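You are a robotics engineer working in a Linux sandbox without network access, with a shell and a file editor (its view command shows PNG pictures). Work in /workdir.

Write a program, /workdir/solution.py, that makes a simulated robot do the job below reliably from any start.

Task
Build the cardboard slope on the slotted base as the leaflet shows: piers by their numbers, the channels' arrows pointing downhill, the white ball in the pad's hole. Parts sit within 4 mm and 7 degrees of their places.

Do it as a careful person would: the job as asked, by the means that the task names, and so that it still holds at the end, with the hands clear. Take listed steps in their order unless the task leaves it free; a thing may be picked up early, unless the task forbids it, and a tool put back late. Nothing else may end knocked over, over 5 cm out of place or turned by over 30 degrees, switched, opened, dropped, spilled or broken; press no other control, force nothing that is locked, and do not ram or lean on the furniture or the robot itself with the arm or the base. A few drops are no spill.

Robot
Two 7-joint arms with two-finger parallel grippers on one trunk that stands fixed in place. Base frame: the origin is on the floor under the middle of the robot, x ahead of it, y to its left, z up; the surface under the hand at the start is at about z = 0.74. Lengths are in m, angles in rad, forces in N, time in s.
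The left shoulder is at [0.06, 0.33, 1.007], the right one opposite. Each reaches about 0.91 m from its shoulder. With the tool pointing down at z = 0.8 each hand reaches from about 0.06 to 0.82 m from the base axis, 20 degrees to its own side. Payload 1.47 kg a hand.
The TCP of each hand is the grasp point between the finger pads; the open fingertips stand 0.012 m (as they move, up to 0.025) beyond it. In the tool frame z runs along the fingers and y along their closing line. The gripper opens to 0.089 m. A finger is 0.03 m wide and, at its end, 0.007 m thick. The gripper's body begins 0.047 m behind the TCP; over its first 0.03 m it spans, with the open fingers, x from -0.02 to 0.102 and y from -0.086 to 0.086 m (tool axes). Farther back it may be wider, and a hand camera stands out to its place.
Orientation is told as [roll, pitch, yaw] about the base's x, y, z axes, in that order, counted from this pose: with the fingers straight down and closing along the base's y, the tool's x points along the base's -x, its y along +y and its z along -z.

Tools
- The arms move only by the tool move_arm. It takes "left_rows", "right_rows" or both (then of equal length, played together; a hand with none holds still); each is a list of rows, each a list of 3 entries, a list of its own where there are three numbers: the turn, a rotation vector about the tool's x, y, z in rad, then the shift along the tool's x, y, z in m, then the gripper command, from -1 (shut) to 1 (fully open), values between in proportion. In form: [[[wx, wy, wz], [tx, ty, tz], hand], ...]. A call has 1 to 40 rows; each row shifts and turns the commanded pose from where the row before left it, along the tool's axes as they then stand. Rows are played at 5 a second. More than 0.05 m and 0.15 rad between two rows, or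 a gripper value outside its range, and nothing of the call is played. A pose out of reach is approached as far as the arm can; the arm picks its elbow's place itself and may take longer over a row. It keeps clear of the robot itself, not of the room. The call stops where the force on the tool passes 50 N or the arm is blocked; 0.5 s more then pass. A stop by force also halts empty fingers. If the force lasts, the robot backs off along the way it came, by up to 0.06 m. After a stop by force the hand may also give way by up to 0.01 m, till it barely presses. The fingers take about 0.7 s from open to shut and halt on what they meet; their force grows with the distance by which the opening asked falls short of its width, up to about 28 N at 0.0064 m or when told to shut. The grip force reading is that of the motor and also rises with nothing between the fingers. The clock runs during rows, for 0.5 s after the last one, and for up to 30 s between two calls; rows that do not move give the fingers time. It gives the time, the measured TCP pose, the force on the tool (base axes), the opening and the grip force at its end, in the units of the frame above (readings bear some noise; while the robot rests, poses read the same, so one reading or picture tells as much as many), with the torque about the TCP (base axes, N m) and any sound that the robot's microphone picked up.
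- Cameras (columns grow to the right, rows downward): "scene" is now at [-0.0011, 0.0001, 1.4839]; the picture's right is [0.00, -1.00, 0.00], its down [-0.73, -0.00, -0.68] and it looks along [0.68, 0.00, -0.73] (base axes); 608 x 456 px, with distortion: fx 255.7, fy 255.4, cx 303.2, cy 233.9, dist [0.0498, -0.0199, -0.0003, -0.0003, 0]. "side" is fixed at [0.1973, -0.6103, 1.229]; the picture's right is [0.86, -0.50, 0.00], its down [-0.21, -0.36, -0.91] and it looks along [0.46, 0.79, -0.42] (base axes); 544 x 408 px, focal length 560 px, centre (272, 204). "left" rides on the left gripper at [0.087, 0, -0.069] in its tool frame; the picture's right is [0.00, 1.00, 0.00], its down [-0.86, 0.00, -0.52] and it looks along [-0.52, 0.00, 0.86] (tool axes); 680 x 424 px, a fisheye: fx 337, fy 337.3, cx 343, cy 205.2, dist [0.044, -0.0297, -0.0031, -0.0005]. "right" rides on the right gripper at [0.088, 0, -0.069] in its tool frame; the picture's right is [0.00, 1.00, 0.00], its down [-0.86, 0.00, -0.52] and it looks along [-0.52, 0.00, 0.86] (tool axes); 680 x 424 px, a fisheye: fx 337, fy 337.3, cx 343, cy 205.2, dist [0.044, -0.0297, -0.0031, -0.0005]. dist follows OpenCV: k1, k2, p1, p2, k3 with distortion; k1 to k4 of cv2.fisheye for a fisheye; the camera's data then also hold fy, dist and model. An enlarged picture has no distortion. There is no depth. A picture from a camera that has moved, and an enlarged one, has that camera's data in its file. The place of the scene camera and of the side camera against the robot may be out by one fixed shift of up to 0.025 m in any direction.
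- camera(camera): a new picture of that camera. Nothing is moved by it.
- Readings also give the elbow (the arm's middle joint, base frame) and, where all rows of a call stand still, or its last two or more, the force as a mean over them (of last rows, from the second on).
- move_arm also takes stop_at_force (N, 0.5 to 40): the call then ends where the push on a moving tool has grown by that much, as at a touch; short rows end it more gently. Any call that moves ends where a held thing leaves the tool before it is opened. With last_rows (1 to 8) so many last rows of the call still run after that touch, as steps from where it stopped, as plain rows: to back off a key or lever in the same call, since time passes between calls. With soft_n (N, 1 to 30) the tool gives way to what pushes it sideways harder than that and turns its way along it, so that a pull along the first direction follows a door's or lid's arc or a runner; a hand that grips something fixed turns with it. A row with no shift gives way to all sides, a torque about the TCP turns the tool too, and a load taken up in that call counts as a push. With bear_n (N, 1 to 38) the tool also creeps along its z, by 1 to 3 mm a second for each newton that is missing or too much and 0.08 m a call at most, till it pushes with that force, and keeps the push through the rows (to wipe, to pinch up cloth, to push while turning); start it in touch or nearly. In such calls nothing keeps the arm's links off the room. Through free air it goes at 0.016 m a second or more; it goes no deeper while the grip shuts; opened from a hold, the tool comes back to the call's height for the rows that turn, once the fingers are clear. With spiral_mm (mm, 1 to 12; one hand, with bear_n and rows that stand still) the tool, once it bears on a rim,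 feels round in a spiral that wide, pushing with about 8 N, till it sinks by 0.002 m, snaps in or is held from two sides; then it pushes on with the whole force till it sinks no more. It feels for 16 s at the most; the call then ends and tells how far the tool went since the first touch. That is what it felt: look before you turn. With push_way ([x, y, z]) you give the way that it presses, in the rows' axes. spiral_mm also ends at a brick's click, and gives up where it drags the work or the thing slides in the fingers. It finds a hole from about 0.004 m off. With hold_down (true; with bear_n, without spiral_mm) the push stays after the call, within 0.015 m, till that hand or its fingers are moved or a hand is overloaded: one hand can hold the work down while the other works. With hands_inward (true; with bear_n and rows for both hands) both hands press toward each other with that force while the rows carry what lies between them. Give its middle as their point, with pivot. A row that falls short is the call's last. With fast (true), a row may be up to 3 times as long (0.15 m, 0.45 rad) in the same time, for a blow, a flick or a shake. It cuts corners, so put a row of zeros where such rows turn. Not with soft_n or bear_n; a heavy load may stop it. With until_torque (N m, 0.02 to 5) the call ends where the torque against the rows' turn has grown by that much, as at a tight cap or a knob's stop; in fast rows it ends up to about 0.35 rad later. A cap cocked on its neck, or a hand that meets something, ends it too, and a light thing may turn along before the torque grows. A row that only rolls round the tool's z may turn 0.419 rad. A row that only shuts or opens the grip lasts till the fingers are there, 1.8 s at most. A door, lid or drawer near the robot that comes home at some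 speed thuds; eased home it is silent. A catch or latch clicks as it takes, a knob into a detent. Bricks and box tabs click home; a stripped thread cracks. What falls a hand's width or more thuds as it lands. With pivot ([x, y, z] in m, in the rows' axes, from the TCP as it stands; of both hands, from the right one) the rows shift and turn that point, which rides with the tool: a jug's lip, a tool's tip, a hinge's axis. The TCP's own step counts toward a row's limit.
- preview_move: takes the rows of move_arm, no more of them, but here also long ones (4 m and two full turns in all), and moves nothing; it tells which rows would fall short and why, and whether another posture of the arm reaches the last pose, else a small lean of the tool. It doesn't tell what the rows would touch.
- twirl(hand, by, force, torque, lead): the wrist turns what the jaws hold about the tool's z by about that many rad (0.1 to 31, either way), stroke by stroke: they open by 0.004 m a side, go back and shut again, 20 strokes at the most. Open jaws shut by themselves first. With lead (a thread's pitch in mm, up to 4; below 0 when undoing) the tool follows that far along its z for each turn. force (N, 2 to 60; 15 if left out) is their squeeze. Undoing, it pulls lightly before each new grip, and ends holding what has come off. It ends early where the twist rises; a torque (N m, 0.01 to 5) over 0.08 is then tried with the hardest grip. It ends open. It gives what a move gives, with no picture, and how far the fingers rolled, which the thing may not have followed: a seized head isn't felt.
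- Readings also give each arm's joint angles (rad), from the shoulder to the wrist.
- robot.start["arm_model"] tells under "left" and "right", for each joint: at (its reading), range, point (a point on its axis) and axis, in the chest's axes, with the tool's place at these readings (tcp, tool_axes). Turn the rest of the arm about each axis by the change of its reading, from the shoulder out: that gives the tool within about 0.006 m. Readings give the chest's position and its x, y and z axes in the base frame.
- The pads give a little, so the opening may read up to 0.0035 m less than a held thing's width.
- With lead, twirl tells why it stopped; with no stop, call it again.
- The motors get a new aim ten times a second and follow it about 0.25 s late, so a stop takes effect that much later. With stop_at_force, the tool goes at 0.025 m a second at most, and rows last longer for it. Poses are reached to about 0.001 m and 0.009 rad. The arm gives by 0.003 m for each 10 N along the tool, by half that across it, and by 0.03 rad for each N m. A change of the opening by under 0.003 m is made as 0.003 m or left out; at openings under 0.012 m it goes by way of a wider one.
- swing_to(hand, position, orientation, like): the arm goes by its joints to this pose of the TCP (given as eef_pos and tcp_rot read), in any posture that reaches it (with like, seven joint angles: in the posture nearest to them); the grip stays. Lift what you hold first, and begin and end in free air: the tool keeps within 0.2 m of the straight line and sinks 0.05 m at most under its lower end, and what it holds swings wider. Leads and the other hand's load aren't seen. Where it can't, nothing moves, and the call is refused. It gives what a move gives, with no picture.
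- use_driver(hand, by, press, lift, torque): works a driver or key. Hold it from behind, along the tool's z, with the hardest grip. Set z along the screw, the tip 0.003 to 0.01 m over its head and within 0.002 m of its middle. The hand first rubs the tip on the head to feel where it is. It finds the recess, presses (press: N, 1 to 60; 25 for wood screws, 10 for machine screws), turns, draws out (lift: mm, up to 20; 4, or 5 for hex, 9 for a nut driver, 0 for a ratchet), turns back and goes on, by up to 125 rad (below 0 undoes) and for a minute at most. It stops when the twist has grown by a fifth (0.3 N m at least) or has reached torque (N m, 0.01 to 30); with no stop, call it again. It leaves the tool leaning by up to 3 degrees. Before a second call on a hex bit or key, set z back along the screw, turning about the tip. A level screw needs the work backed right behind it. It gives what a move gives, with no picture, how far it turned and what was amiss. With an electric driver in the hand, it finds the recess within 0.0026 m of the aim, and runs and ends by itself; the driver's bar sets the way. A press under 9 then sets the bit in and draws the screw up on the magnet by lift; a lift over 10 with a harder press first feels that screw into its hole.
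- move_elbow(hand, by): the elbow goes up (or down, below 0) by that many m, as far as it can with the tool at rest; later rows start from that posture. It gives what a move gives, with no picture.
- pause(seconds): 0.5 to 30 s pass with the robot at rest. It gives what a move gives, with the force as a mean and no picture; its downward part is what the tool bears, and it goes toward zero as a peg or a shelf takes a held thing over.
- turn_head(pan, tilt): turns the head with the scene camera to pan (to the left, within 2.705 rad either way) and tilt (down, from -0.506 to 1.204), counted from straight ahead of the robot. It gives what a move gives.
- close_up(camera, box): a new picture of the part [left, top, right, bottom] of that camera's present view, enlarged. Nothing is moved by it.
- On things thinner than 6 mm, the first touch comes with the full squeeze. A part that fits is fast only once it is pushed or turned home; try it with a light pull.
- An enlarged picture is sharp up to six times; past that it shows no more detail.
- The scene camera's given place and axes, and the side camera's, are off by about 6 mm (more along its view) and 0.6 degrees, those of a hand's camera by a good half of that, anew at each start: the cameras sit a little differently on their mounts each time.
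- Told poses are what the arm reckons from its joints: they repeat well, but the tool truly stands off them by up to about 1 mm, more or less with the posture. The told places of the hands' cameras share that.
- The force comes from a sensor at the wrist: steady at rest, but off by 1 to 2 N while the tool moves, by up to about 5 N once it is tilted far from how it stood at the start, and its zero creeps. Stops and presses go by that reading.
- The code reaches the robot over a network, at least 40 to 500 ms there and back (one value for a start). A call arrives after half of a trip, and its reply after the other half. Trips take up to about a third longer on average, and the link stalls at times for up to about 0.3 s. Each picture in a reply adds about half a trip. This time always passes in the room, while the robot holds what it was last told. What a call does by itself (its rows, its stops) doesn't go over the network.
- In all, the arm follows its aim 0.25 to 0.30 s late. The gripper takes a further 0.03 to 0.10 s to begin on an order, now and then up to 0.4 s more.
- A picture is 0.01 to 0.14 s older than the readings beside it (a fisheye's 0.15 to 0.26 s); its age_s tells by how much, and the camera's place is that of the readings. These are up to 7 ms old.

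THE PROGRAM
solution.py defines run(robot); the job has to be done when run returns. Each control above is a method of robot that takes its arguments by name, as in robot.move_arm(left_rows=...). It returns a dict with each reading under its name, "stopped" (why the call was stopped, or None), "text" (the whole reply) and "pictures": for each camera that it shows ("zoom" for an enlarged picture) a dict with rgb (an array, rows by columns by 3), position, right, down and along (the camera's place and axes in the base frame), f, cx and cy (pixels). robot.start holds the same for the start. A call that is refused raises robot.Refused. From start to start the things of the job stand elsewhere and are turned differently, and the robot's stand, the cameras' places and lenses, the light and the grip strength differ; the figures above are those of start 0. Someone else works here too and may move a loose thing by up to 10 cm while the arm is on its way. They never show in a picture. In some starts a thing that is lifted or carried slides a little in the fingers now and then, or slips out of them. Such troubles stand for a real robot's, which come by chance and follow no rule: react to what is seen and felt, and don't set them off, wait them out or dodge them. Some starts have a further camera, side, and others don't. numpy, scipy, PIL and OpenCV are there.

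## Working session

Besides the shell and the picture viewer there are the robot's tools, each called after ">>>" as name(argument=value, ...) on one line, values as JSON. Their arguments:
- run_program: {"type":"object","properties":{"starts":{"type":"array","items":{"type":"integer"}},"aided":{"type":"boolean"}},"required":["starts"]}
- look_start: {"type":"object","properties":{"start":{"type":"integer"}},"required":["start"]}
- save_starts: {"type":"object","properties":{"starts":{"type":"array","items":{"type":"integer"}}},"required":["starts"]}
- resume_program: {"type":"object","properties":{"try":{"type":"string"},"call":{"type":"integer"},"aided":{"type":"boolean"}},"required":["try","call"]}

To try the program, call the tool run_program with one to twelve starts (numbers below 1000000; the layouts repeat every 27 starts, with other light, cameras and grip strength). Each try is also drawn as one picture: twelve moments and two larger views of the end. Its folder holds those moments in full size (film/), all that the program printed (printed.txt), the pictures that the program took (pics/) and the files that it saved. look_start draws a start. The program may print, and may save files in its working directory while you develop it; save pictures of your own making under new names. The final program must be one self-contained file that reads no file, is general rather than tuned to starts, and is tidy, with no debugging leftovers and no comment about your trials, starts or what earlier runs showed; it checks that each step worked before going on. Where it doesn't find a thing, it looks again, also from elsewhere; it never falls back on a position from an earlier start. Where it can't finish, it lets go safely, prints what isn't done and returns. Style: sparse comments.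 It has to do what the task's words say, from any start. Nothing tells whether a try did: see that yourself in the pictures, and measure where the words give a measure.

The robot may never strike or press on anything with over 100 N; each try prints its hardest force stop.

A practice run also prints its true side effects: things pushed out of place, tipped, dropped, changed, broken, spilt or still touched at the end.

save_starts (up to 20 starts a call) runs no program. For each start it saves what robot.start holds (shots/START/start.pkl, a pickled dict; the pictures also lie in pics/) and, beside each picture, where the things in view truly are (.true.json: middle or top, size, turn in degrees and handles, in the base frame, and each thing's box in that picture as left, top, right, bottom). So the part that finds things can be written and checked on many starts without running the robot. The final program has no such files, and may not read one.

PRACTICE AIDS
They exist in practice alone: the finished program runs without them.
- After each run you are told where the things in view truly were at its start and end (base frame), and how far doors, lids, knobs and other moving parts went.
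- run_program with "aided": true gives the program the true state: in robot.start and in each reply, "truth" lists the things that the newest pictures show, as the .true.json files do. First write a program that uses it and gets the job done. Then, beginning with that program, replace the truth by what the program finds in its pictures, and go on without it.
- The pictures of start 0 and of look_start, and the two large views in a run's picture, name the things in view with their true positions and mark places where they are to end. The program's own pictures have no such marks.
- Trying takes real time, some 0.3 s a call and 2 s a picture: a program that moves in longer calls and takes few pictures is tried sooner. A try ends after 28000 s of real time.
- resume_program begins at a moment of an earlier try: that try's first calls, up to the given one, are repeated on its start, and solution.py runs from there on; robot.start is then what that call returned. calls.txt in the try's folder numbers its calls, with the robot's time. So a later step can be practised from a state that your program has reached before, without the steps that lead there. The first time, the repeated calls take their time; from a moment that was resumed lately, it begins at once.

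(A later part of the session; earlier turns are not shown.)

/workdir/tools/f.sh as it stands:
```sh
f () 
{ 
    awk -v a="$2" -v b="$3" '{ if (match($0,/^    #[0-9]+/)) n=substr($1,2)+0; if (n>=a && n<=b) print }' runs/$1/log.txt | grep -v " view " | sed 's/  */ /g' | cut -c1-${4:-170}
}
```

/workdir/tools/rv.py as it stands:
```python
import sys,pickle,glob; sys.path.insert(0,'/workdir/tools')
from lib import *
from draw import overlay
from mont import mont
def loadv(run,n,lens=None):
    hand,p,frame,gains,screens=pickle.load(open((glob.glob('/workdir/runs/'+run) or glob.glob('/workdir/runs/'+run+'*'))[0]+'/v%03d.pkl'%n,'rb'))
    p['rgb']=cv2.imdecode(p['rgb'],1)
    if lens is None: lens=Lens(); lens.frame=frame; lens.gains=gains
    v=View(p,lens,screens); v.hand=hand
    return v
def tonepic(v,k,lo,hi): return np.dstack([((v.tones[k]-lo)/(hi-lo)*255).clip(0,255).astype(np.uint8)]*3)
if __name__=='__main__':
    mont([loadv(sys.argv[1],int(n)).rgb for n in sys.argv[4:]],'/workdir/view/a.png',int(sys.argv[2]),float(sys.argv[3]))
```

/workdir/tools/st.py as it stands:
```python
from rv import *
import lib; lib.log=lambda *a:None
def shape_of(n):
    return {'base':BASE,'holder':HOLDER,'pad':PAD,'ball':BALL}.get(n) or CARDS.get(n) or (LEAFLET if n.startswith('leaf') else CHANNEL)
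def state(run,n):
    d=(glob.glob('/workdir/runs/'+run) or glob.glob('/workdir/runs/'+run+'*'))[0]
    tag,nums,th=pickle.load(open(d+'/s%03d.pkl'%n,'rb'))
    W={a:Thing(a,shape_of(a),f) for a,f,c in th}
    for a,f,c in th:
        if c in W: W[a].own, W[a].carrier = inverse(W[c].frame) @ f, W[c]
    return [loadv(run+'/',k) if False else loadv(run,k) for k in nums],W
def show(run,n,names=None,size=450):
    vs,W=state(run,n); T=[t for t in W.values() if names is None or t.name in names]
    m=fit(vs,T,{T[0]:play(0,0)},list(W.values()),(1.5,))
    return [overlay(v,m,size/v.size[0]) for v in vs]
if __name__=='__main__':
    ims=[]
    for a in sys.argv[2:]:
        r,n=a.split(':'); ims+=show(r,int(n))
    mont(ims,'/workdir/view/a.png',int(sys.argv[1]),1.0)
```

>>> run_program(starts=[1,2,3,5,6,7,8,9,10,11,12,13], aided=true)

```text
start 1: the program ran to its end; ended at 549 s after 273 calls; force stops 0; side effects: none; picture: runs/019_start1/film.png
truly, at the start (base frame, m): card pier middle [0.658, 0.25, 0.798], turned -96.0 degrees; card pier middle [0.67, 0.37, 0.79], turned -96.0 degrees; card pier middle [0.654, 0.211, 0.776], turned -96.0 degrees; card pier middle [0.666, 0.33, 0.769], turned -96.0 degrees; card backstop middle [0.662, 0.29, 0.776], turned -96.0 degrees; card channel middle [0.665, -0.02, 0.749], turned -84.0 degrees; card channel middle [0.735, 0.077, 0.749], turned -92.0 degrees; target pad middle [0.61, -0.171, 0.748], turned -87.0 degrees; white ball middle [0.775, -0.129, 0.749], turned 150.0 degrees; pier holder middle [0.662, 0.29, 0.749], turned -96.0 degrees; metal spacer middle [0.576, -0.298, 0.76], turned -90.0 degrees; orange ball middle [0.532, -0.322, 0.755], turned 90.0 degrees
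truly, at the end (base frame, m): card pier middle [0.559, 0.3, 0.798], turned -90.0 degrees; card pier middle [0.559, 0.19, 0.79], turned -90.0 degrees; card pier middle [0.559, 0.14, 0.776], turned -90.0 degrees; card pier middle [0.559, 0.03, 0.769], turned -90.0 degrees; card backstop middle [0.648, 0.241, 0.788], turned -95.0 degrees; card channel middle [0.56, 0.084, 0.793], turned -90.0 degrees; card channel middle [0.558, 0.245, 0.836], turned -90.0 degrees; target pad middle [0.559, -0.018, 0.766], turned -90.0 degrees; white ball middle [0.559, -0.018, 0.781], turned 75.0 degrees; metal spacer middle [0.576, -0.298, 0.76], turned -90.0 degrees; metal spacer middle [0.624, -0.298, 0.76], turned -90.0 degrees; orange ball middle [0.532, -0.322, 0.755], turned 90.0 degrees; metal spacer middle [0.576, -0.346, 0.76], turned -90.0 degrees; metal spacer middle [0.624, -0.346, 0.76], turned -90.0 degrees; orange ball middle [0.532, -0.37, 0.755], turned 90.0 degrees; metal spacer middle [0.576, -0.394, 0.76], turned -90.0 degrees

start 2: the program ran to its end; ended at 416 s after 236 calls; force stops 0; side effects: none; picture: runs/019_start2/film.png
truly, at the start (base frame, m): card pier middle [0.671, 0.213, 0.798], turned -74.0 degrees; card pier middle [0.638, 0.328, 0.79], turned -74.0 degrees; card pier middle [0.682, 0.175, 0.776], turned -74.0 degrees; card pier middle [0.649, 0.29, 0.769], turned -74.0 degrees; card backstop middle [0.66, 0.251, 0.776], turned -74.0 degrees; card channel middle [0.636, -0.175, 0.749], turned -94.0 degrees; card channel middle [0.717, 0.044, 0.749], turned -120.0 degrees; target pad middle [0.555, -0.276, 0.748], turned 131.0 degrees; white ball middle [0.74, -0.166, 0.749], turned -165.0 degrees; pier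 holder middle [0.66, 0.251, 0.749], turned -74.0 degrees; metal spacer middle [0.576, -0.398, 0.76], turned -90.0 degrees; orange ball middle [0.532, -0.422, 0.755], turned 90.0 degrees; metal spacer middle [0.624, -0.398, 0.76], turned -90.0 degrees; ball rest middle [0.724, -0.265, 0.745], turned -90.0 degrees; metal spacer middle [0.576, -0.446, 0.76], turned -90.0 degrees; orange ball middle [0.532, -0.47, 0.755], turned 90.0 degrees
truly, at the end (base frame, m): card pier middle [0.559, 0.2, 0.798], turned -90.0 degrees; card pier middle [0.559, 0.09, 0.79], turned -90.0 degrees; card pier middle [0.559, 0.04, 0.776], turned -90.0 degrees; card pier middle [0.56, -0.07, 0.769], turned -90.0 degrees; card backstop middle [0.559, -0.155, 0.776], turned -90.0 degrees; card channel middle [0.559, -0.016, 0.793], turned -90.0 degrees; card channel middle [0.56, 0.145, 0.836], turned -90.0 degrees; target pad middle [0.56, -0.117, 0.766], turned -180.0 degrees; white ball middle [0.56, -0.117, 0.781], turned 135.0 degrees; metal spacer middle [0.576, -0.398, 0.76], turned -90.0 degrees; metal spacer middle [0.624, -0.398, 0.76], turned -90.0 degrees; orange ball middle [0.532, -0.422, 0.755], turned 90.0 degrees; metal spacer middle [0.576, -0.446, 0.76], turned -90.0 degrees; metal spacer middle [0.624, -0.446, 0.76], turned -90.0 degrees; orange ball middle [0.532, -0.47, 0.755], turned 90.0 degrees; metal spacer middle [0.576, -0.494, 0.76], turned -90.0 degrees

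start 3: the program ran to its end; ended at 445 s after 248 calls; force stops 0; side effects: none; picture: runs/019_start3/film.png
truly, at the start (base frame, m): card pier middle [0.68, 0.157, 0.798], turned -96.0 degrees; card pier middle [0.693, 0.276, 0.79], turned -96.0 degrees; card pier middle [0.676, 0.117, 0.776], turned -96.0 degrees; card pier middle [0.689, 0.236, 0.769], turned -96.0 degrees; card backstop middle [0.684, 0.196, 0.776], turned -96.0 degrees; card channel middle [0.634, -0.033, 0.749], turned 90.0 degrees; card channel middle [0.714, -0.054, 0.749], turned -90.0 degrees; target pad middle [0.636, -0.243, 0.748], turned -99.0 degrees; white ball middle [0.785, -0.21, 0.749], turned -22.0 degrees; metal spacer middle [0.576, -0.398, 0.76], turned -90.0 degrees; orange ball middle [0.532, -0.422, 0.755], turned 90.0 degrees; metal spacer middle [0.624, -0.398, 0.76], turned -90.0 degrees; ball rest middle [0.724, -0.265, 0.745], turned -90.0 degrees; metal spacer middle [0.576, -0.446, 0.76], turned -90.0 degrees; orange ball middle [0.532, -0.47, 0.755], turned 90.0 degrees; metal spacer middle [0.624, -0.446, 0.76], turned -90.0 degrees
truly, at the end (base frame, m): card pier middle [0.559, 0.2, 0.798], turned -90.0 degrees; card pier middle [0.559, 0.09, 0.79], turned -90.0 degrees; card pier middle [0.559, 0.04, 0.776], turned -90.0 degrees; card pier middle [0.559, -0.07, 0.769], turned -90.0 degrees; card backstop middle [0.559, -0.155, 0.776], turned -90.0 degrees; card channel middle [0.559, 0.144, 0.836], turned -90.0 degrees; card channel middle [0.559, -0.015, 0.793], turned -90.0 degrees; target pad middle [0.558, -0.117, 0.766], turned -90.0 degrees; white ball middle [0.558, -0.117, 0.781], turned -120.0 degrees; metal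 spacer middle [0.576, -0.398, 0.76], turned -90.0 degrees; metal spacer middle [0.624, -0.398, 0.76], turned -90.0 degrees; orange ball middle [0.532, -0.422, 0.755], turned 90.0 degrees; metal spacer middle [0.576, -0.446, 0.76], turned -90.0 degrees; metal spacer middle [0.624, -0.446, 0.76], turned -90.0 degrees; orange ball middle [0.532, -0.47, 0.755], turned 90.0 degrees; metal spacer middle [0.576, -0.494, 0.76], turned -90.0 degrees

start 5: the program ran to its end; ended at 530 s after 263 calls; force stops 0; side effects: none; picture: runs/019_start5/film.png
truly, at the start (base frame, m): card pier middle [0.67, 0.253, 0.798], turned -99.0 degrees; card pier middle [0.689, 0.372, 0.79], turned -99.0 degrees; card pier middle [0.664, 0.214, 0.776], turned -99.0 degrees; card pier middle [0.683, 0.332, 0.769], turned -99.0 degrees; card backstop middle [0.677, 0.293, 0.776], turned -99.0 degrees; card channel middle [0.647, -0.129, 0.749], turned -108.0 degrees; card channel middle [0.724, -0.068, 0.749], turned 94.0 degrees; target pad middle [0.534, -0.26, 0.748], turned -160.0 degrees; white ball middle [0.81, -0.191, 0.749], turned -112.0 degrees; metal spacer middle [0.576, -0.348, 0.76], turned -90.0 degrees; orange ball middle [0.532, -0.372, 0.755], turned 90.0 degrees; pier holder middle [0.677, 0.293, 0.749], turned -99.0 degrees; metal spacer middle [0.624, -0.348, 0.76], turned -90.0 degrees; metal spacer middle [0.576, -0.396, 0.76], turned -90.0 degrees; orange ball middle [0.532, -0.42, 0.755], turned 90.0 degrees; metal spacer middle [0.624, -0.396, 0.76], turned -90.0 degrees
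truly, at the end (base frame, m): card pier middle [0.559, 0.25, 0.798], turned -90.0 degrees; card pier middle [0.559, 0.14, 0.79], turned -90.0 degrees; card pier middle [0.559, 0.09, 0.776], turned -90.0 degrees; card pier middle [0.559, -0.02, 0.769], turned -90.0 degrees; card backstop middle [0.559, -0.105, 0.776], turned -90.0 degrees; card channel middle [0.56, 0.194, 0.836], turned -90.0 degrees; card channel middle [0.559, 0.034, 0.793], turned -90.0 degrees; target pad middle [0.559, -0.067, 0.766], turned -180.0 degrees; white ball middle [0.559, -0.067, 0.781], turned 146.0 degrees; metal spacer middle [0.576, -0.348, 0.76], turned -90.0 degrees; metal spacer middle [0.624, -0.348, 0.76], turned -90.0 degrees; orange ball middle [0.532, -0.372, 0.755], turned 90.0 degrees; metal spacer middle [0.576, -0.396, 0.76], turned -90.0 degrees; metal spacer middle [0.624, -0.396, 0.76], turned -90.0 degrees; orange ball middle [0.532, -0.42, 0.755], turned 90.0 degrees; metal spacer middle [0.576, -0.444, 0.76], turned -90.0 degrees

start 6: the program ran to its end; ended at 411 s after 234 calls; force stops 0; side effects: none; picture: runs/019_start6/film.png
truly, at the start (base frame, m): card pier middle [0.71, 0.206, 0.798], turned -79.0 degrees; card pier middle [0.687, 0.324, 0.79], turned -79.0 degrees; card pier middle [0.717, 0.167, 0.776], turned -79.0 degrees; card pier middle [0.695, 0.285, 0.769], turned -79.0 degrees; card backstop middle [0.702, 0.246, 0.776], turned -79.0 degrees; card channel middle [0.671, -0.061, 0.749], turned 93.0 degrees; card channel middle [0.728, -0.142, 0.749], turned -92.0 degrees; target pad middle [0.639, -0.254, 0.748], turned 70.0 degrees; white ball middle [0.576, -0.243, 0.749], turned -68.0 degrees;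 pier holder middle [0.702, 0.246, 0.749], turned -79.0 degrees; metal spacer middle [0.576, -0.398, 0.76], turned -90.0 degrees; orange ball middle [0.532, -0.422, 0.755], turned 90.0 degrees; ball rest middle [0.724, -0.265, 0.745], turned -90.0 degrees; metal spacer middle [0.624, -0.398, 0.76], turned -90.0 degrees; metal spacer middle [0.576, -0.446, 0.76], turned -90.0 degrees; orange ball middle [0.532, -0.47, 0.755], turned 90.0 degrees
truly, at the end (base frame, m): card pier middle [0.559, 0.2, 0.798], turned -90.0 degrees; card pier middle [0.559, 0.09, 0.79], turned -90.0 degrees; card pier middle [0.559, 0.04, 0.776], turned -90.0 degrees; card pier middle [0.559, -0.07, 0.769], turned -90.0 degrees; card backstop middle [0.559, -0.155, 0.776], turned -90.0 degrees; card channel middle [0.559, 0.144, 0.836], turned -90.0 degrees; card channel middle [0.559, -0.017, 0.793], turned -90.0 degrees; target pad middle [0.56, -0.118, 0.766], turned 90.0 degrees; white ball middle [0.56, -0.118, 0.781], turned -53.0 degrees; metal spacer middle [0.576, -0.398, 0.76], turned -90.0 degrees; metal spacer middle [0.624, -0.398, 0.76], turned -90.0 degrees; orange ball middle [0.532, -0.422, 0.755], turned 90.0 degrees; metal spacer middle [0.576, -0.446, 0.76], turned -90.0 degrees; metal spacer middle [0.624, -0.446, 0.76], turned -90.0 degrees; orange ball middle [0.532, -0.47, 0.755], turned 90.0 degrees; metal spacer middle [0.576, -0.494, 0.76], turned -90.0 degrees

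start 7: the program ran to its end; ended at 443 s after 242 calls; force stops 0; side effects: none; picture: runs/019_start7/film.png
truly, at the start (base frame, m): card pier middle [0.696, 0.078, 0.798], turned -77.0 degrees; card pier middle [0.669, 0.195, 0.79], turned -77.0 degrees; card pier middle [0.705, 0.039, 0.776], turned -77.0 degrees; card pier middle [0.678, 0.156, 0.769], turned -77.0 degrees; card backstop middle [0.687, 0.117, 0.776], turned -77.0 degrees; card channel middle [0.658, -0.122, 0.749], turned -95.0 degrees; card channel middle [0.719, -0.14, 0.749], turned -85.0 degrees; target pad middle [0.567, -0.233, 0.748], turned -158.0 degrees; white ball middle [0.644, -0.287, 0.749], turned -15.0 degrees; metal spacer middle [0.576, -0.398, 0.76], turned -90.0 degrees; orange ball middle [0.532, -0.422, 0.755], turned 90.0 degrees; metal spacer middle [0.624, -0.398, 0.76], turned -90.0 degrees; metal spacer middle [0.576, -0.446, 0.76], turned -90.0 degrees; orange ball middle [0.532, -0.47, 0.755], turned 90.0 degrees; metal spacer middle [0.624, -0.446, 0.76], turned -90.0 degrees; ball rest middle [0.724, -0.265, 0.745], turned -90.0 degrees
truly, at the end (base frame, m): card pier middle [0.559, 0.2, 0.798], turned -90.0 degrees; card pier middle [0.559, 0.09, 0.79], turned -90.0 degrees; card pier middle [0.559, 0.04, 0.776], turned -90.0 degrees; card pier middle [0.56, -0.07, 0.769], turned -90.0 degrees; card backstop middle [0.559, -0.155, 0.776], turned -90.0 degrees; card channel middle [0.559, 0.145, 0.836], turned -90.0 degrees; card channel middle [0.559, -0.016, 0.793], turned -90.0 degrees; target pad middle [0.559, -0.118, 0.766], turned -179.0 degrees; white ball middle [0.559, -0.118, 0.781], turned 0.0 degrees; metal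 spacer middle [0.576, -0.398, 0.76], turned -90.0 degrees; metal spacer middle [0.624, -0.398, 0.76], turned -90.0 degrees; orange ball middle [0.532, -0.422, 0.755], turned 90.0 degrees; metal spacer middle [0.576, -0.446, 0.76], turned -90.0 degrees; metal spacer middle [0.624, -0.446, 0.76], turned -90.0 degrees; orange ball middle [0.532, -0.47, 0.755], turned 90.0 degrees; metal spacer middle [0.576, -0.494, 0.76], turned -90.0 degrees

start 8: the program ran to its end; ended at 1394 s after 645 calls; force stops 0; side effects: none; picture: runs/019_start8/film.png
truly, at the start (base frame, m): card pier middle [0.723, 0.274, 0.798], turned -73.0 degrees; card pier middle [0.688, 0.388, 0.79], turned -73.0 degrees; card pier middle [0.735, 0.235, 0.776], turned -73.0 degrees; card pier middle [0.699, 0.35, 0.769], turned -73.0 degrees; card backstop middle [0.711, 0.312, 0.776], turned -73.0 degrees; card channel middle [0.67, -0.129, 0.749], turned -91.0 degrees; card channel middle [0.743, -0.041, 0.749], turned -104.0 degrees; target pad middle [0.571, -0.231, 0.748], turned 155.0 degrees; white ball middle [0.716, -0.285, 0.749], turned -173.0 degrees; metal spacer middle [0.626, -0.348, 0.76], turned -90.0 degrees; orange ball middle [0.582, -0.372, 0.755], turned 90.0 degrees; metal spacer middle [0.674, -0.348, 0.76], turned -90.0 degrees; metal spacer middle [0.626, -0.396, 0.76], turned -90.0 degrees; orange ball middle [0.582, -0.42, 0.755], turned 90.0 degrees; ball rest middle [0.774, -0.215, 0.745], turned -90.0 degrees
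truly, at the end (base frame, m): card pier middle [0.609, 0.25, 0.798], turned 90.0 degrees; card pier middle [0.609, 0.14, 0.79], turned -90.0 degrees; card pier middle [0.609, 0.09, 0.776], turned -90.0 degrees; card pier middle [0.609, -0.02, 0.769], turned -90.0 degrees; card backstop middle [0.609, -0.105, 0.776], turned -90.0 degrees; card channel middle [0.609, 0.033, 0.793], turned -90.0 degrees; card channel middle [0.609, 0.193, 0.836], turned -90.0 degrees; target pad middle [0.609, -0.063, 0.768], turned 90.0 degrees; white ball middle [0.716, -0.285, 0.749], turned -173.0 degrees; orange ball middle [0.582, -0.372, 0.755], turned 90.0 degrees; metal spacer middle [0.626, -0.348, 0.76], turned -90.0 degrees; metal spacer middle [0.626, -0.396, 0.76], turned -90.0 degrees; orange ball middle [0.582, -0.42, 0.755], turned 90.0 degrees; metal spacer middle [0.674, -0.348, 0.76], turned -90.0 degrees; metal spacer middle [0.626, -0.444, 0.76], turned -90.0 degrees; metal spacer middle [0.674, -0.396, 0.76], turned -90.0 degrees

start 9: the program ran to its end; ended at 440 s after 231 calls; force stops 0; side effects: none; picture: runs/019_start9/film.png
truly, at the start (base frame, m): card pier middle [0.675, 0.196, 0.798], turned -110.0 degrees; card pier middle [0.716, 0.309, 0.79], turned -110.0 degrees; card pier middle [0.662, 0.159, 0.776], turned -110.0 degrees; card pier middle [0.703, 0.272, 0.769], turned -110.0 degrees; card backstop middle [0.689, 0.234, 0.776], turned -110.0 degrees; card channel middle [0.646, -0.029, 0.749], turned -93.0 degrees; card channel middle [0.721, -0.019, 0.749], turned -83.0 degrees; target pad middle [0.601, -0.172, 0.748], turned 135.0 degrees; white ball middle [0.763, -0.226, 0.749], turned -73.0 degrees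; metal spacer middle [0.576, -0.298, 0.76], turned -90.0 degrees; orange ball middle [0.532, -0.322, 0.755], turned 90.0 degrees; metal spacer middle [0.624, -0.298, 0.76], turned -90.0 degrees; metal spacer middle [0.576, -0.346, 0.76], turned -90.0 degrees; orange ball middle [0.532, -0.37, 0.755], turned 90.0 degrees; ball rest middle [0.724, -0.165, 0.745], turned -90.0 degrees; metal spacer middle [0.624, -0.346, 0.76], turned -90.0 degrees
truly, at the end (base frame, m): card pier middle [0.559, 0.3, 0.798], turned -90.0 degrees; card pier middle [0.559, 0.19, 0.79], turned -91.0 degrees; card pier middle [0.559, 0.14, 0.776], turned -90.0 degrees; card pier middle [0.559, 0.03, 0.769], turned -90.0 degrees; card backstop middle [0.559, -0.055, 0.776], turned -90.0 degrees; card channel middle [0.559, 0.083, 0.793], turned -90.0 degrees; card channel middle [0.559, 0.245, 0.836], turned -90.0 degrees; target pad middle [0.559, -0.017, 0.766], turned -180.0 degrees; white ball middle [0.559, -0.017, 0.781], turned -134.0 degrees; metal spacer middle [0.576, -0.298, 0.76], turned -90.0 degrees; metal spacer middle [0.624, -0.298, 0.76], turned -90.0 degrees; orange ball middle [0.532, -0.322, 0.755], turned 90.0 degrees; metal spacer middle [0.576, -0.346, 0.76], turned -90.0 degrees; metal spacer middle [0.624, -0.346, 0.76], turned -90.0 degrees; orange ball middle [0.532, -0.37, 0.755], turned 90.0 degrees; metal spacer middle [0.576, -0.394, 0.76], turned -90.0 degrees

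start 10: the program ran to its end; ended at 512 s after 284 calls; force stops 0; side effects: none; picture: runs/019_start10/film.png
truly, at the start (base frame, m): card pier middle [0.693, 0.177, 0.798], turned -92.0 degrees; card pier middle [0.697, 0.297, 0.79], turned -92.0 degrees; card pier middle [0.692, 0.137, 0.776], turned -92.0 degrees; card pier middle [0.696, 0.257, 0.769], turned -92.0 degrees; card backstop middle [0.695, 0.217, 0.776], turned -92.0 degrees; card channel middle [0.637, -0.108, 0.749], turned -112.0 degrees; card channel middle [0.722, -0.132, 0.749], turned -91.0 degrees; target pad middle [0.538, -0.295, 0.748], turned -7.0 degrees; white ball middle [0.772, -0.207, 0.749], turned 25.0 degrees; metal spacer middle [0.576, -0.398, 0.76], turned -90.0 degrees; orange ball middle [0.532, -0.422, 0.755], turned 90.0 degrees; metal spacer middle [0.624, -0.398, 0.76], turned -90.0 degrees; metal spacer middle [0.576, -0.446, 0.76], turned -90.0 degrees; ball rest middle [0.724, -0.265, 0.745], turned -90.0 degrees; orange ball middle [0.532, -0.47, 0.755], turned 90.0 degrees; pier holder middle [0.695, 0.217, 0.749], turned -92.0 degrees
truly, at the end (base frame, m): card pier middle [0.559, 0.2, 0.798], turned -90.0 degrees; card pier middle [0.559, 0.09, 0.79], turned -90.0 degrees; card pier middle [0.559, 0.04, 0.776], turned -90.0 degrees; card pier middle [0.559, -0.07, 0.769], turned -90.0 degrees; card backstop middle [0.559, -0.155, 0.776], turned -89.0 degrees; card channel middle [0.559, 0.145, 0.836], turned -90.0 degrees; card channel middle [0.56, -0.017, 0.793], turned -90.0 degrees; target pad middle [0.559, -0.118, 0.766], turned 0.0 degrees; white ball middle [0.559, -0.118, 0.781], turned -63.0 degrees; metal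 spacer middle [0.576, -0.398, 0.76], turned -90.0 degrees; metal spacer middle [0.624, -0.398, 0.76], turned -90.0 degrees; orange ball middle [0.532, -0.422, 0.755], turned 90.0 degrees; metal spacer middle [0.576, -0.446, 0.76], turned -90.0 degrees; metal spacer middle [0.624, -0.446, 0.76], turned -90.0 degrees; orange ball middle [0.532, -0.47, 0.755], turned 90.0 degrees; metal spacer middle [0.576, -0.494, 0.76], turned -90.0 degrees

start 11: the program ran to its end; ended at 447 s after 243 calls; force stops 0; side effects: none; picture: runs/019_start11/film.png
truly, at the start (base frame, m): card pier middle [0.652, 0.165, 0.798], turned -104.0 degrees; card pier middle [0.681, 0.282, 0.79], turned -104.0 degrees; card pier middle [0.642, 0.126, 0.776], turned -104.0 degrees; card pier middle [0.671, 0.243, 0.769], turned -104.0 degrees; card backstop middle [0.661, 0.204, 0.776], turned -104.0 degrees; card channel middle [0.656, -0.015, 0.749], turned 70.0 degrees; card channel middle [0.729, -0.12, 0.749], turned -91.0 degrees; target pad middle [0.563, -0.287, 0.748], turned 50.0 degrees; white ball middle [0.812, -0.187, 0.749], turned 146.0 degrees; metal spacer middle [0.624, -0.398, 0.76], turned -90.0 degrees; metal spacer middle [0.576, -0.398, 0.76], turned -90.0 degrees; ball rest middle [0.724, -0.265, 0.745], turned -90.0 degrees; orange ball middle [0.532, -0.422, 0.755], turned 90.0 degrees; metal spacer middle [0.624, -0.446, 0.76], turned -90.0 degrees; metal spacer middle [0.576, -0.446, 0.76], turned -90.0 degrees; catch dish middle [0.714, -0.385, 0.748], turned -90.0 degrees
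truly, at the end (base frame, m): card pier middle [0.559, 0.2, 0.798], turned -90.0 degrees; card pier middle [0.559, 0.09, 0.79], turned -90.0 degrees; card pier middle [0.559, 0.04, 0.776], turned -90.0 degrees; card pier middle [0.56, -0.07, 0.769], turned -90.0 degrees; card backstop middle [0.559, -0.155, 0.776], turned -90.0 degrees; card channel middle [0.56, 0.144, 0.836], turned -90.0 degrees; card channel middle [0.56, -0.015, 0.793], turned -90.0 degrees; target pad middle [0.56, -0.118, 0.766], turned 90.0 degrees; white ball middle [0.56, -0.118, 0.781], turned 38.0 degrees; metal spacer middle [0.576, -0.398, 0.76], turned -90.0 degrees; metal spacer middle [0.624, -0.398, 0.76], turned -90.0 degrees; orange ball middle [0.532, -0.422, 0.755], turned 90.0 degrees; metal spacer middle [0.576, -0.446, 0.76], turned -90.0 degrees; metal spacer middle [0.624, -0.446, 0.76], turned -90.0 degrees; orange ball middle [0.532, -0.47, 0.755], turned 90.0 degrees; metal spacer middle [0.576, -0.494, 0.76], turned -90.0 degrees

start 12: the program ran to its end; ended at 582 s after 278 calls; force stops 0; side effects: none; picture: runs/019_start12/film.png
truly, at the start (base frame, m): card pier middle [0.654, 0.136, 0.798], turned -108.0 degrees; card pier middle [0.691, 0.25, 0.79], turned -108.0 degrees; card pier middle [0.641, 0.098, 0.776], turned -108.0 degrees; card pier middle [0.679, 0.212, 0.769], turned -108.0 degrees; card backstop middle [0.666, 0.174, 0.776], turned -108.0 degrees; card channel middle [0.674, -0.073, 0.749], turned 92.0 degrees; card channel middle [0.729, -0.12, 0.749], turned -91.0 degrees; target pad middle [0.626, -0.307, 0.748], turned 4.0 degrees; white ball middle [0.831, -0.296, 0.749], turned 63.0 degrees; metal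 spacer middle [0.576, -0.398, 0.76], turned -90.0 degrees; orange ball middle [0.532, -0.422, 0.755], turned 90.0 degrees; metal spacer middle [0.624, -0.398, 0.76], turned -90.0 degrees; metal spacer middle [0.576, -0.446, 0.76], turned -90.0 degrees; orange ball middle [0.532, -0.47, 0.755], turned 90.0 degrees; metal spacer middle [0.624, -0.446, 0.76], turned -90.0 degrees; ball rest middle [0.723, -0.296, 0.745], turned -97.0 degrees
truly, at the end (base frame, m): card pier middle [0.559, 0.2, 0.798], turned -90.0 degrees; card pier middle [0.559, 0.09, 0.79], turned -90.0 degrees; card pier middle [0.559, 0.04, 0.776], turned -90.0 degrees; card pier middle [0.56, -0.07, 0.769], turned -90.0 degrees; card backstop middle [0.559, -0.155, 0.776], turned -89.0 degrees; card channel middle [0.559, 0.143, 0.836], turned -90.0 degrees; card channel middle [0.559, -0.015, 0.793], turned -90.0 degrees; target pad middle [0.559, -0.117, 0.766], turned 0.0 degrees; white ball middle [0.559, -0.117, 0.781], turned -10.0 degrees; metal spacer middle [0.576, -0.398, 0.76], turned -90.0 degrees; metal spacer middle [0.624, -0.398, 0.76], turned -90.0 degrees; orange ball middle [0.532, -0.422, 0.755], turned 90.0 degrees; metal spacer middle [0.576, -0.446, 0.76], turned -90.0 degrees; metal spacer middle [0.624, -0.446, 0.76], turned -90.0 degrees; orange ball middle [0.532, -0.47, 0.755], turned 90.0 degrees; metal spacer middle [0.576, -0.494, 0.76], turned -90.0 degrees

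start 13: the program ran to its end; ended at 551 s after 258 calls; force stops 0; side effects: none; picture: runs/019_start13/film.png
truly, at the start (base frame, m): card pier middle [0.654, 0.211, 0.798], turned -81.0 degrees; card pier middle [0.636, 0.33, 0.79], turned -81.0 degrees; card pier middle [0.66, 0.172, 0.776], turned -81.0 degrees; card pier middle [0.642, 0.29, 0.769], turned -81.0 degrees; card backstop middle [0.648, 0.251, 0.776], turned -81.0 degrees; card channel middle [0.641, -0.085, 0.749], turned -105.0 degrees; card channel middle [0.726, -0.114, 0.749], turned -95.0 degrees; target pad middle [0.567, -0.282, 0.748], turned 74.0 degrees; white ball middle [0.664, -0.295, 0.749], turned -18.0 degrees; pier holder middle [0.648, 0.251, 0.749], turned -81.0 degrees; metal spacer middle [0.576, -0.398, 0.76], turned -90.0 degrees; orange ball middle [0.532, -0.422, 0.755], turned 90.0 degrees; ball rest middle [0.724, -0.265, 0.745], turned -90.0 degrees; metal spacer middle [0.624, -0.398, 0.76], turned -90.0 degrees
truly, at the end (base frame, m): card pier middle [0.559, 0.2, 0.798], turned -90.0 degrees; card pier middle [0.559, 0.09, 0.79], turned -90.0 degrees; card pier middle [0.559, 0.04, 0.776], turned -90.0 degrees; card pier middle [0.559, -0.07, 0.769], turned -90.0 degrees; card backstop middle [0.559, -0.155, 0.776], turned -89.0 degrees; card channel middle [0.559, 0.143, 0.836], turned -90.0 degrees; card channel middle [0.559, -0.015, 0.793], turned -90.0 degrees; target pad middle [0.559, -0.117, 0.766], turned 90.0 degrees; white ball middle [0.559, -0.117, 0.781], turned -4.0 degrees; metal spacer middle [0.576, -0.398, 0.76], turned -90.0 degrees; metal spacer middle [0.624, -0.398, 0.76], turned -90.0 degrees; orange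 ball middle [0.532, -0.422, 0.755], turned 90.0 degrees; metal spacer middle [0.576, -0.446, 0.76], turned -90.0 degrees; metal spacer middle [0.624, -0.446, 0.76], turned -90.0 degrees; orange ball middle [0.532, -0.47, 0.755], turned 90.0 degrees; metal spacer middle [0.576, -0.494, 0.76], turned -90.0 degrees
```

```bash
cd /workdir; python tools/brief.py 019 | cut -c1-260 | head -120
```

```text
019_start1:  pi1:L~ pi2:L pi3:L pi4:L~ pa:R~ ba:L
      TEXT heard: thud
    
      #162 295s SETBACK backstop the backstop slipped from the fingers
    
      #172 316s  fallen backstop 0.26 [681. 238.2 783.9] [-90. -41.9 85. ] vs truth [ 3.1 -0.2 -4.1] {'centre': [0.648, 0.241, 0.788], 'yaw': -95.0, 'tilt': 0, 'foot_top_z': [0.758, 0.818]}
    
      #179 337s  fallen backstop 0.32 [798.7 157.5 770.9] [-68.8 -30.1 -18.3] vs truth [154.3 -55.2 -7.7] {'centre': [0.648, 0.241, 0.788], 'yaw': -95.0, 'tilt': 0, 'foot_top_z': [0.758, 0.818]}
    
      #194 394s  fallen backstop 0.25 [833.9 250.8 780.1] [-78.2 28.7 154.4] vs truth [170.6 -15.4 -2.5] {'centre': [0.648, 0.241, 0.788], 'yaw': -95.0, 'tilt': 0, 'foot_top_z': [0.758, 0.818]}
    
      #204 420s  fallen backstop 0.05 [ 688.2 -166.3 759.1] [-170.9 72.9 -172.4] vs truth [ 68.9 -408.2 -37.6] {'centre': [0.648, 0.241, 0.788], 'yaw': -95.0, 'tilt': 0, 'foot_top_z': [0.758, 0.818]}
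    
      #207 430s STUCK backstop the backstop can't be found
     lo:R up:L
      #229 472s NOTE unwind right [ 1.25 0.54 -1.67 1.72 0.77 1.61 1.09]
     ba:R #273 548s
019_start2:  pi1:L pi2:L~ pi3:L pi4:L~ pa:R ba:L~ lo:R up:R ba:R #236 416s
019_start3:  pi1:L pi2:L pi3:L~ pi4:L pa:R~ ba:L~ lo:R up:R ba:R <1.00 [-3.6 -0.2 2.5] [ 0. -0. -0.]> #248 445s
019_start5:  pi1:L pi2:L~ pi3:L pi4:L~~ pa:R
      #145 278s SETBACK pad the pad isn't where it was
     pa:R ba:L
      #173 336s NOTE unwind right [ 0.2 0.26 -0.72 1.55 0.4 1.54 1.01]
    ~ lo:R
      #202 404s SETBACK lower channel the left arm fell short
     lo:R up:R ba:R #263 530s
019_start6:  pi1:L pi2:L pi3:L pi4:L~ pa:R ba:L~ lo:R up:R ba:R #234 411s
019_start7:  pi1:L~ pi2:L pi3:L pi4:L~ pa:R~ ba:L~ lo:R up:R ba:R #242 443s
019_start8:  pi1:L <0.54 [ 2.6 -0.9 -0.4] [-0.6 0.1 1.7]>
      #44 94s NOTE poor fit in hand pier 1 0.49
     <0.71 [ -0.9 -11.7 -0.8] [ 0.5 -0.3 -0.7]>~~~
      #82 179s SETBACK pier 1 the pier 1 won't go in
    
      #92 199s  fallen pier 1 0.68 [726.3 269.7 784.2] [-90.1 0.6 106.2] vs truth [ 1.4 -1.8 0.1] {'centre': [0.675, 0.257, 0.784], 'yaw': -73.0, 'tilt': 90, 'foot_top_z': [0.758, 0.81]}
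     pi1:L
      #103 230s NOTE poor fit in hand pier 1 0.33
     <0.83 [ 1.1 -14.1 -0.7] [0.1 0.4 0.3]>~ <0.52 [2.4 1.3 0.3] [-0.1 -0.9 0.7]>~~
      #146 322s SETBACK pier 1 the pier 1 won't go in
    
      #156 340s  fallen pier 1 0.71 [723.4 271.9 784.4] [-90.2 0.4 109.3] vs truth [ 1.4 -1.3 0.2] {'centre': [0.673, 0.256, 0.784], 'yaw': -70.0, 'tilt': 90, 'foot_top_z': [0.758, 0.81]}
     pi1:R
      #168 368s NOTE poor fit in hand pier 1 0.28
     <0.54 [ 1.7 -3.7 16.5] [ 2.2 -2.3 0.6]>
      #178 383s SETBACK pier 1 the right arm fell short
    
      #188 410s  fallen pier 1 0.71 [731.4 273.6 784.3] [-90.1 0.5 107.7] vs truth [ 1.9 -1.2 0.2] {'centre': [0.68, 0.259, 0.784], 'yaw': -72.0, 'tilt': 90, 'foot_top_z': [0.758, 0.81]}
     pi1:L
      #200 442s NOTE poor fit in hand pier 1 0.48
     <0.80 [ 0.9 -12.4 0.5] [1.2 0.8 1. ]>~~~
      #243 533s SETBACK pier 1 the pier 1 won't go in
    
      #253 550s  fallen pier 1 0.68 [731.3 268.8 784.5] [-90.2 0.6 107.2] vs truth [ 1.6 -1.6 0.3] {'centre': [0.68, 0.255, 0.784], 'yaw': -72.0, 'tilt': 90, 'foot_top_z': [0.758, 0.81]}
     pi1:R
      #255 554s NOTE unwind left [ 2.25 0.36 -2.55 2.09 0.45 1.48 1.16]
     <0.75 [ 1.8 2.2 -0.7] [ 0.7 -0.1 3.9]>~ <0.83 [ 0.3 0.7 -5. ] [ 0.6 -0.2 -0.4]> <0.74 [-0.4 0.3 3.8] [-0. -0. 0.1]>~ <0.82 [ 2.7 3.4 -3. ] [ 1.4 -1.9 -1.7]>~
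      #310 686s SETBACK pier 1 the right arm fell short
    
      #321 718s  fallen pier 1 0.67 [726.6 257. 784.4] [ 90.2 -0.5 -77.2] vs truth [ 1.9 -1.6 0.3] {'centre': [0.674, 0.247, 0.784], 'yaw': -77.0, 'tilt': 90, 'foot_top_z': [0.758, 0.81]}
     pi1:L
      #333 748s NOTE poor fit in hand pier 1 0.39
     <0.39 [-1.3 1.9 2.3] [-0.9 -0.5 0.2]>
      #336 751s NOTE poor fit in hand pier 1 0.27
     <0.27 [ 0.2 -0.2 -0. ] [0.4 0.4 0. ]>~
      #343 776s NOTE poor fit in hand pier 1 0.43
     <0.82 [ 1.9 10. -0.1] [ 0. -1. -1.4]> <0.43 [-0.2 0.4 0.7] [-0.1 -0.4 0. ]> pi2:L <0.77 [ 0.8 -5.4 0.8] [ 0.1 0.6 -1.3]>~ <0.86 [-0.1 5.1 -1.4] [-0.1 -0.4 0.5]>~
      #382 842s NOTE poor fit in hand pier 2 0.33
     <0.86 [-3.5 -6.3 -4.1] [-0.1 -0.2 -9.9]> <0.51 [-1.3 0.2 0.2] [0.7 0. 0. ]> pi3:L <0.54 [0.2 1.8 5.4] [ 0.6 -0.1 -0.3]>~ <0.67 [ 1.2 -2.3 -5.1] [-0.7 -0.8 1.2]> pi4:L pa:R
      #441 932s SETBACK pad the pad isn't where it was
     pa:R
      #450 951s SETBACK pad the pad isn't where it was
     pa:R
      #459 968s SETBACK pad the pad isn't where it was
     pa:R~
      #483 1021s NOTE poor fit in hand pad 0.22
     <0.22 [-1.1 1.6 -0.1] [ 0.7 0.6 -0.9]> <0.99 [0.2 0.9 2.6] [5.5 0.2 0.5]>
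      #486 1025s SETBACK pad the pad didn't stay in its place
    
      #496 1043s  fallen pad 0.79 [608.8 -59.9 777.3] [-175.5 -1.2 1.5] vs truth [-0. 2.7 1.3] {'centre': [0.609, -0.062, 0.768], 'yaw': 91.0, 'tilt': 5, 'foot_top_z': [0.758, 0.778]}
    
      #496 1043s STUCK pad there is no way to grip the pad
     ba:L
      #498 1048s NOTE unwind right [ 0.33 0.25 -0.86 1.59 0.41 1.52 1.01]
    ~ lo:R~~~
      #568 1219s SETBACK lower channel the lower channel won't go in
     lo:R up:R
      #595 1272s SETBACK upper channel the upper channel isn't where it was
     up:R
      #607 1298s SETBACK upper channel the upper channel isn't where it was
     up:L
      #615 1322s NOTE unwind right [-1.19 0.1 1.13 1.75 0.17 1.38 1.48]
    
      #618 1328s SETBACK upper channel the upper channel isn't where it was
     up:L
      #642 1376s STUCK ball there is no way to grip the ball
     #645 1394s
019_start9:  pi1:L pi2:L pi3:L~ pi4:L~ pa:R ba:L~ lo:R up:L ba:R #231 440s
019_start10:  pi1:L pi2:L pi3:L
      #89 147s SETBACK pier 3 the pier 3 slipped from the fingers
    
      #99 169s  fallen pier 3 0.57 [689.4 130.9 750.7] [-11.7 -0.7 -93.2] vs truth [ 0.6 -2.1 -0.4] {'centre': [0.695, 0.133, 0.781], 'yaw': -93.0, 'tilt': 12, 'foot_top_z': [0.745, 0.816]}
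     pi3:L~ <0.69 [-0. 0.2 -0.2] [-0.4 -3.4 -0.3]> pi4:L
      #131 230s SETBACK pier 4 the left arm fell short
     pi4:L~ pa:R~ ba:L <0.98 [-0.4 1.4 -3.6] [-0.5 0.1 -0.4]> lo:R~ <0.96 [0.6 0.2 0.1] [ 0.2 -3.5 0.1]> up:R ba:R #284 512s
019_start11:  pi1:L pi2:L pi3:L pi4:L~~ pa:R ba:L <0.91 [0.9 0.2 0.9] [ 0.2 -0.1 -3.9]>~ lo:R up:R ba:R #243 447s
019_start12:  pi1:L~ pi2:L pi3:L pi4:L~ pa:R ba:L~ lo:R~~~
      #215 441s SETBACK lower channel the lower channel won't go in
     lo:R up:R <0.98 [-0.1 0.8 -6.5] [ 0.4 -0.2 0. ]> ba:R #278 582s
019_start13:  pi1:L~ pi2:L~ pi3:L pi4:L~ pa:R~ ba:L~~ lo:R
      #198 431s SETBACK lower channel the right arm fell short
     lo:R up:R ba:R #258 551s
```

```bash
cd /workdir; grep -h "calibrated" runs/019*/log.txt | cut -c1-120; source tools/f.sh; f 019_start8 30 62 190; python tools/st.py 4 019_start8:18 019_start8:20
```

```text
calibrated right 0.99 [558.9 130.8 740. ] [  0.   0. -90.] lens [0.7 1.2 4.7] [0.1 0.4 0.3]
calibrated left 1.0 [558.2 128.9 740. ] [  0.    0.  -89.9] lens [-1.3 -1.4 -2.8] [-0.1  0.1 -0.1]
calibrated right 0.99 [558.3  30.5 740. ] [  0.    0.  -89.8] lens [ 2.5  0.9 -3.1] [ 0.2  0.3 -0.1]
calibrated left 1.0 [557.9  28.6 740. ] [  0.    0.  -90.5] lens [ 0.4  0.3 -2.2] [ 0.2 -0.7  0.3]
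calibrated right 1.0 [558.5  29.6 740. ] [  0.    0.  -90.1] lens [-0.2  0.4  7.1] [-0. -0. -0.]
calibrated left 1.0 [558.8  28.8 740. ] [  0.    0.  -90.3] lens [ 0.7 -0.4 -2.6] [ 0.1 -0.3 -0.1]
calibrated right 0.99 [559.1  30.2 740. ] [  0.   0. -90.] lens [ 1.8  0.5 -9.5] [-0.2  0.2 -0.2]
calibrated left 1.0 [558.5  29.6 740. ] [  0.   0. -90.] lens [-0.6  1.6  0.8] [ 0.1 -0.5 -0. ]
calibrated right 0.99 [559.9  30.2 740. ] [  0.    0.  -89.9] lens [ 0.7  0.8 -1.9] [ 0.  -0.4  0. ]
calibrated left 1.0 [558.8  30.7 740. ] [  0.    0.  -90.3] lens [-4.8  4.2  5.7] [-0.1 -0.2  0.7]
calibrated right 0.99 [559.2  30.8 740. ] [  0.   0. -90.] lens [-0.7  0.4 -8.1] [ 0.1  0.  -0.1]
calibrated left 1.0 [557.2  29.2 740. ] [  0.    0.  -90.2] lens [-0.4  0.9 -3.2] [ 0.4 -0.3 -0. ]
calibrated right 0.99 [558.7  30.3 740. ] [  0.    0.  -89.9] lens [-1.6  0.6 -5.3] [-0.  -0.3 -0.2]
calibrated left 0.99 [557.7  29.2 740. ] [  0.    0.  -90.4] lens [ 1.  -1.4 -1.2] [-0.  -0.5 -0. ]
calibrated right 1.0 [558.6  80.6 740. ] [  0.    0.  -89.9] lens [-0.7  3.2  0.4] [-0.3 -0.3  0. ]
calibrated left 1.0 [558.9  79.6 740. ] [  0.    0.  -89.3] lens [ 0.3 -1.3 -1.3] [ 0.2  0.1 -0.8]
calibrated right 0.99 [558.8  29.6 740. ] [  0.    0.  -90.1] lens [ 1.7  2.9 -6.9] [-0.1 -0.1 -0.2]
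calibrated left 1.0 [559.3  30.3 740. ] [  0.    0.  -89.9] lens [-0.2 -0.3 -2.7] [-0.4 -0.2 -0. ]
calibrated right 1.0 [559.7  30.2 740. ] [  0.    0.  -90.3] lens [-4.1 -2.4 -4.3] [ 0.1 -0.3  0.4]
calibrated left 1.0 [558.7  29.7 740. ] [  0.    0.  -89.9] lens [ 0.1  2.2 -3.2] [ 0.  -0.3 -0. ]
calibrated right 0.78 [606.   83.6 740. ] [  0.    0.  -88.9] lens [-3.   2.7  7.6] [-0.   0.  -0.9]
calibrated left 1.0 [608.2  78.2 740. ] [  0.    0.  -90.8] lens [-0.5 -1.8  4.2] [-0.2 -0.4  0.6]
calibrated right 1.0 [558.7 131.  740. ] [  0.    0.  -90.2] lens [ 1.3 -0.3  1.4] [ 0.2 -0.   0.3]
calibrated left 1.0 [557.9 128.9 740. ] [  0.   0. -90.] lens [-0.  -2.4  0.2] [-0.  -0.3 -0.5]
order [22630. 20661. 18677. 17685.]
holder 1.0 [710.3 310.6 740. ] [ 0. 0. -73.5] vs truth [-0.7 -1.4 0. ] ['1 0.38', '2 0.68', '3 0.66', '4 0.37', 'p 0.52']
== pier 1 left cost 0.0 grip [ 0. 0. 88.8] [-180. 0. 90.] open 20 to base [610.4 248.2 746. ] [ 0. 0. -90.8]
 #31 76s r [ 550.2 -132. 1049.3] y89.8 l[14.7 -0.1] w88.9/0 F[ 0.4 0.7 -1.1] e-0.30 J[ 0.5 0.1 -0.2 1.7 0.3 1.3 1.8] 
 #32 77s l [631.3 257.4 940.9] y180.0 l[ 0.3 -25. ] w88.9/0 F[-1.2 0.2 -0.4] e0.32 J[ 0.2 0.1 -0.1 2.1 -0.1 0.5 0.2] 
 #33 79s l [722.6 272.7 881. ] y-163.5 l[ 0.2 -0.1] w19.8/0 F[-0.6 0.4 0.2] e0.30 J[ 0.1 0.8 -0.1 1.2 0.1 1.2 0.3] 
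 holder fit 0.82 vs truth [-0.3 -1. 0. ]
 confirm pier 1 0.47 [-0.3 0.6 0. ] [-0. 0.2 0.1] vs truth [-0.7 -1.4 0. ]
 #35 80s l [722.9 273.2 884.2] y-163.5 l[ 0.2 -0.1] w19.8/0 F[ 0. 0.2 -0.1] e0.30 J[ 0.1 0.8 -0.1 1.2 0.1 1.2 0.3] {'stop_at_force': 6} 
 holder fit 0.81 vs truth [ 0.6 -1.3 0. ]
 confirm pier 1 0.36 [0.6 0.6 0. ] [ 0. -0.1 -0.2] vs truth [ 0. -1.8 0. ]
 #37 82s l [723. 271.8 882.9] y-163.5 l[ 0.2 -0.1] w19.8/0 F[-0.1 0.5 -0.4] e0.30 J[ 0.1 0.8 -0.1 1.2 0.1 1.2 0.3] 
 #38 86s l [723.1 272.1 835.5] y-163.5 l[ 0.1 -0.1] w19.8/0 F[-0.2 0.1 -0.6] e0.30 J[ 0.1 0.8 -0.1 1.2 0.1 1.1 0.3] {'stop_at_force': 5} 
 at grip [ 0.1 0.1 -0.7] [0. 0.1 0. ] 
 #39 87s l [723. 272.5 835.3] y-163.5 l[ 0.2 -0.1] w6.1/27 F[-0.5 1. -0.4] e0.30 J[ 0.1 0.8 -0.1 1.2 0.1 1.1 0.3] 
 #40 89s l [722.5 271.9 853. ] y-163.5 l[ 0.2 -0.1] w6.1/27 F[-0.1 0.1 -0.1] e0.30 J[ 0.1 0.8 -0.1 1.2 0.1 1.1 0.3] 
 #41 92s l [611.5 248.4 864.4] y179.4 l[ 0.1 -0.3] w6.1/27 F[-0.6 0.2 -0.2] e0.30 J[ 0.2 0.4 -0. 1.8 0. 0.9 0.1] 
 inspect pier 1 base 0.56 [ 1.2 -1.9 -1.3] [0. 0. 0.1] part 0.54 [ 2.6 -0.9 -0.4] [-0.6 0.1 1.7] dev [ 1.2 3.1 29.8] [-0.5 0.2 1.8] vs truth [-0.8 -2.2 -0.5]
 #44 94s l [609.5 250.3 852.3] y177.8 l[ 0.1 -0.8] w6.1/27 F[ 0. 0. -0.3] e0.30 J[ 0.2 0.4 -0. 1.9 0. 0.9 0.1] {'stop_at_force': 5} 
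NOTE poor fit in hand pier 1 0.49
 inspect pier 1 base 0.56 [ 0.9 -1.8 -0.8] [0. 0. 0.1] part 0.71 [ -0.9 -11.7 -0.8] [ 0.5 -0.3 -0.7] dev [ -1.5 -11. 16.4] [ 0.6 -0.1 -0.5] vs truth [-12.7 -1. -0.4]
 #47 96s l [621.1 249. 850.5] y178.3 l[ 0. -0.3] w6.1/27 F[-0.1 -0.1 -0.3] e0.30 J[ 0.2 0.4 -0. 1.8 0. 0.9 0.1] 
 ready [-0.2 0.3 14.7] [ 0.1 -0.2 0. ]
 #48 98s l [620.8 248.3 846.9] y178.3 l[ 0.1 -0.4] w6.1/27 F[-0.3 0.1 0. ] e0.30 J[ 0.2 0.4 -0. 1.8 0. 0.9 0.1] {'stop_at_force': 4} stopped in row 9 (left hand): the force on the tool chang
 down [ 0.5 0.1 11. ] [ 0.2 -0.1 0. ]
 #49 99s l [620.5 248.2 848.6] y178.3 l[ 0.1 -0.4] w6.1/27 F[-0.1 0.2 -0.3] e0.30 J[ 0.2 0.4 -0. 1.8 0. 0.9 0.1] 
 #50 117s l [622.9 250.7 846.6] y176.7 l[ 0.1 -0.3] w6.1/27 F[-3.1 -0.9 7.3] e0.30 J[ 0.2 0.5 -0. 1.8 0. 0.9 0.1] {'bear_n': 7, 'spiral_mm': 3, 'push_way': [-0.002655481462646779, 0.00108536
 TEXT the left tool went since the first touch: [0.0018, 0.0022, -0.0002]
 SPIRAL [-2.3 2. 10.8] [ 0.1 -0.1 -1.6]
 inspect pier 1 base 0.56 [ 0.7 -1.5 -0.1] [0. 0. 0.1] part 0.68 [0.4 1.9 1.2] [ 0.2 -0.2 0.3] dev [-1.8 3.3 11.3] [ 0.3 -0.3 -1.3] vs truth [-12. -1.7 -0.8]
 #53 119s l [622.1 252.5 854.7] y177.2 l[ 0.1 -0.4] w6.1/27 F[-0.2 0.6 -0.2] e0.30 J[ 0.2 0.4 -0. 1.8 0. 0.9 0.1] 
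 inspect pier 1 base 0.61 [ 0.5 -1.6 -0. ] [0. 0. 0.1] part 0.67 [-0.4 -1.2 0.8] [-0. 0.2 -0. ] dev [-3.5 1.6 20.1] [ 0.4 -0. -0.8] vs truth [-12.9 -1.8 0. ]
 #56 121s l [620.7 251. 847.1] y178.6 l[0. 0.1] w6.1/27 F[-0.5 0. 2.4] e0.30 J[ 0.2 0.4 -0. 1.8 0. 0.9 0.1] {'stop_at_force': 5} 
 inspect pier 1 base 0.56 [ 0.8 -1.8 -0.1] [0. 0. 0.1] part 0.70 [-0.3 -0.3 -0.9] [0. 0.3 0.1] dev [-1.8 -0.2 11.8] [-0.1 0.2 0.7] vs truth [-12.9 -1.7 -0.3]
 #59 122s l [620.3 249.2 848.4] y178.0 l[ 0. -0.] w6.1/27 F[-0.5 0. -0.1] e0.30 J[ 0.2 0.4 -0. 1.8 0. 0.9 0.1] 
 #60 123s l [620.8 249.1 850.9] y178.1 l[ 0. -0.] w6.1/27 F[-0.2 0.1 -0.1] e0.30 J[ 0.2 0.4 -0. 1.8 0. 0.9 0.1] 
 ready [-0. 0. 15.6] [-0. 0.2 0.2]
 #61 126s l [620.1 249. 847. ] y178.1 l[ 0. -0.] w6.1/27 F[-0.1 0.3 0.1] e0.30 J[ 0.2 0.4 -0. 1.8 0. 0.9 0.1] {'stop_at_force': 4} stopped in row 9 (left hand): the force on the tool changed
 down [ 0.1 -0.7 11.7] [-0. 0.2 0.2]
 #62 127s l [620.2 248.8 847.8] y178.1 l[ 0. -0.] w6.1/27 F[-0.4 0.4 0.2] e0.30 J[ 0.2 0.4 -0. 1.8 0. 0.9 0.1] 
```

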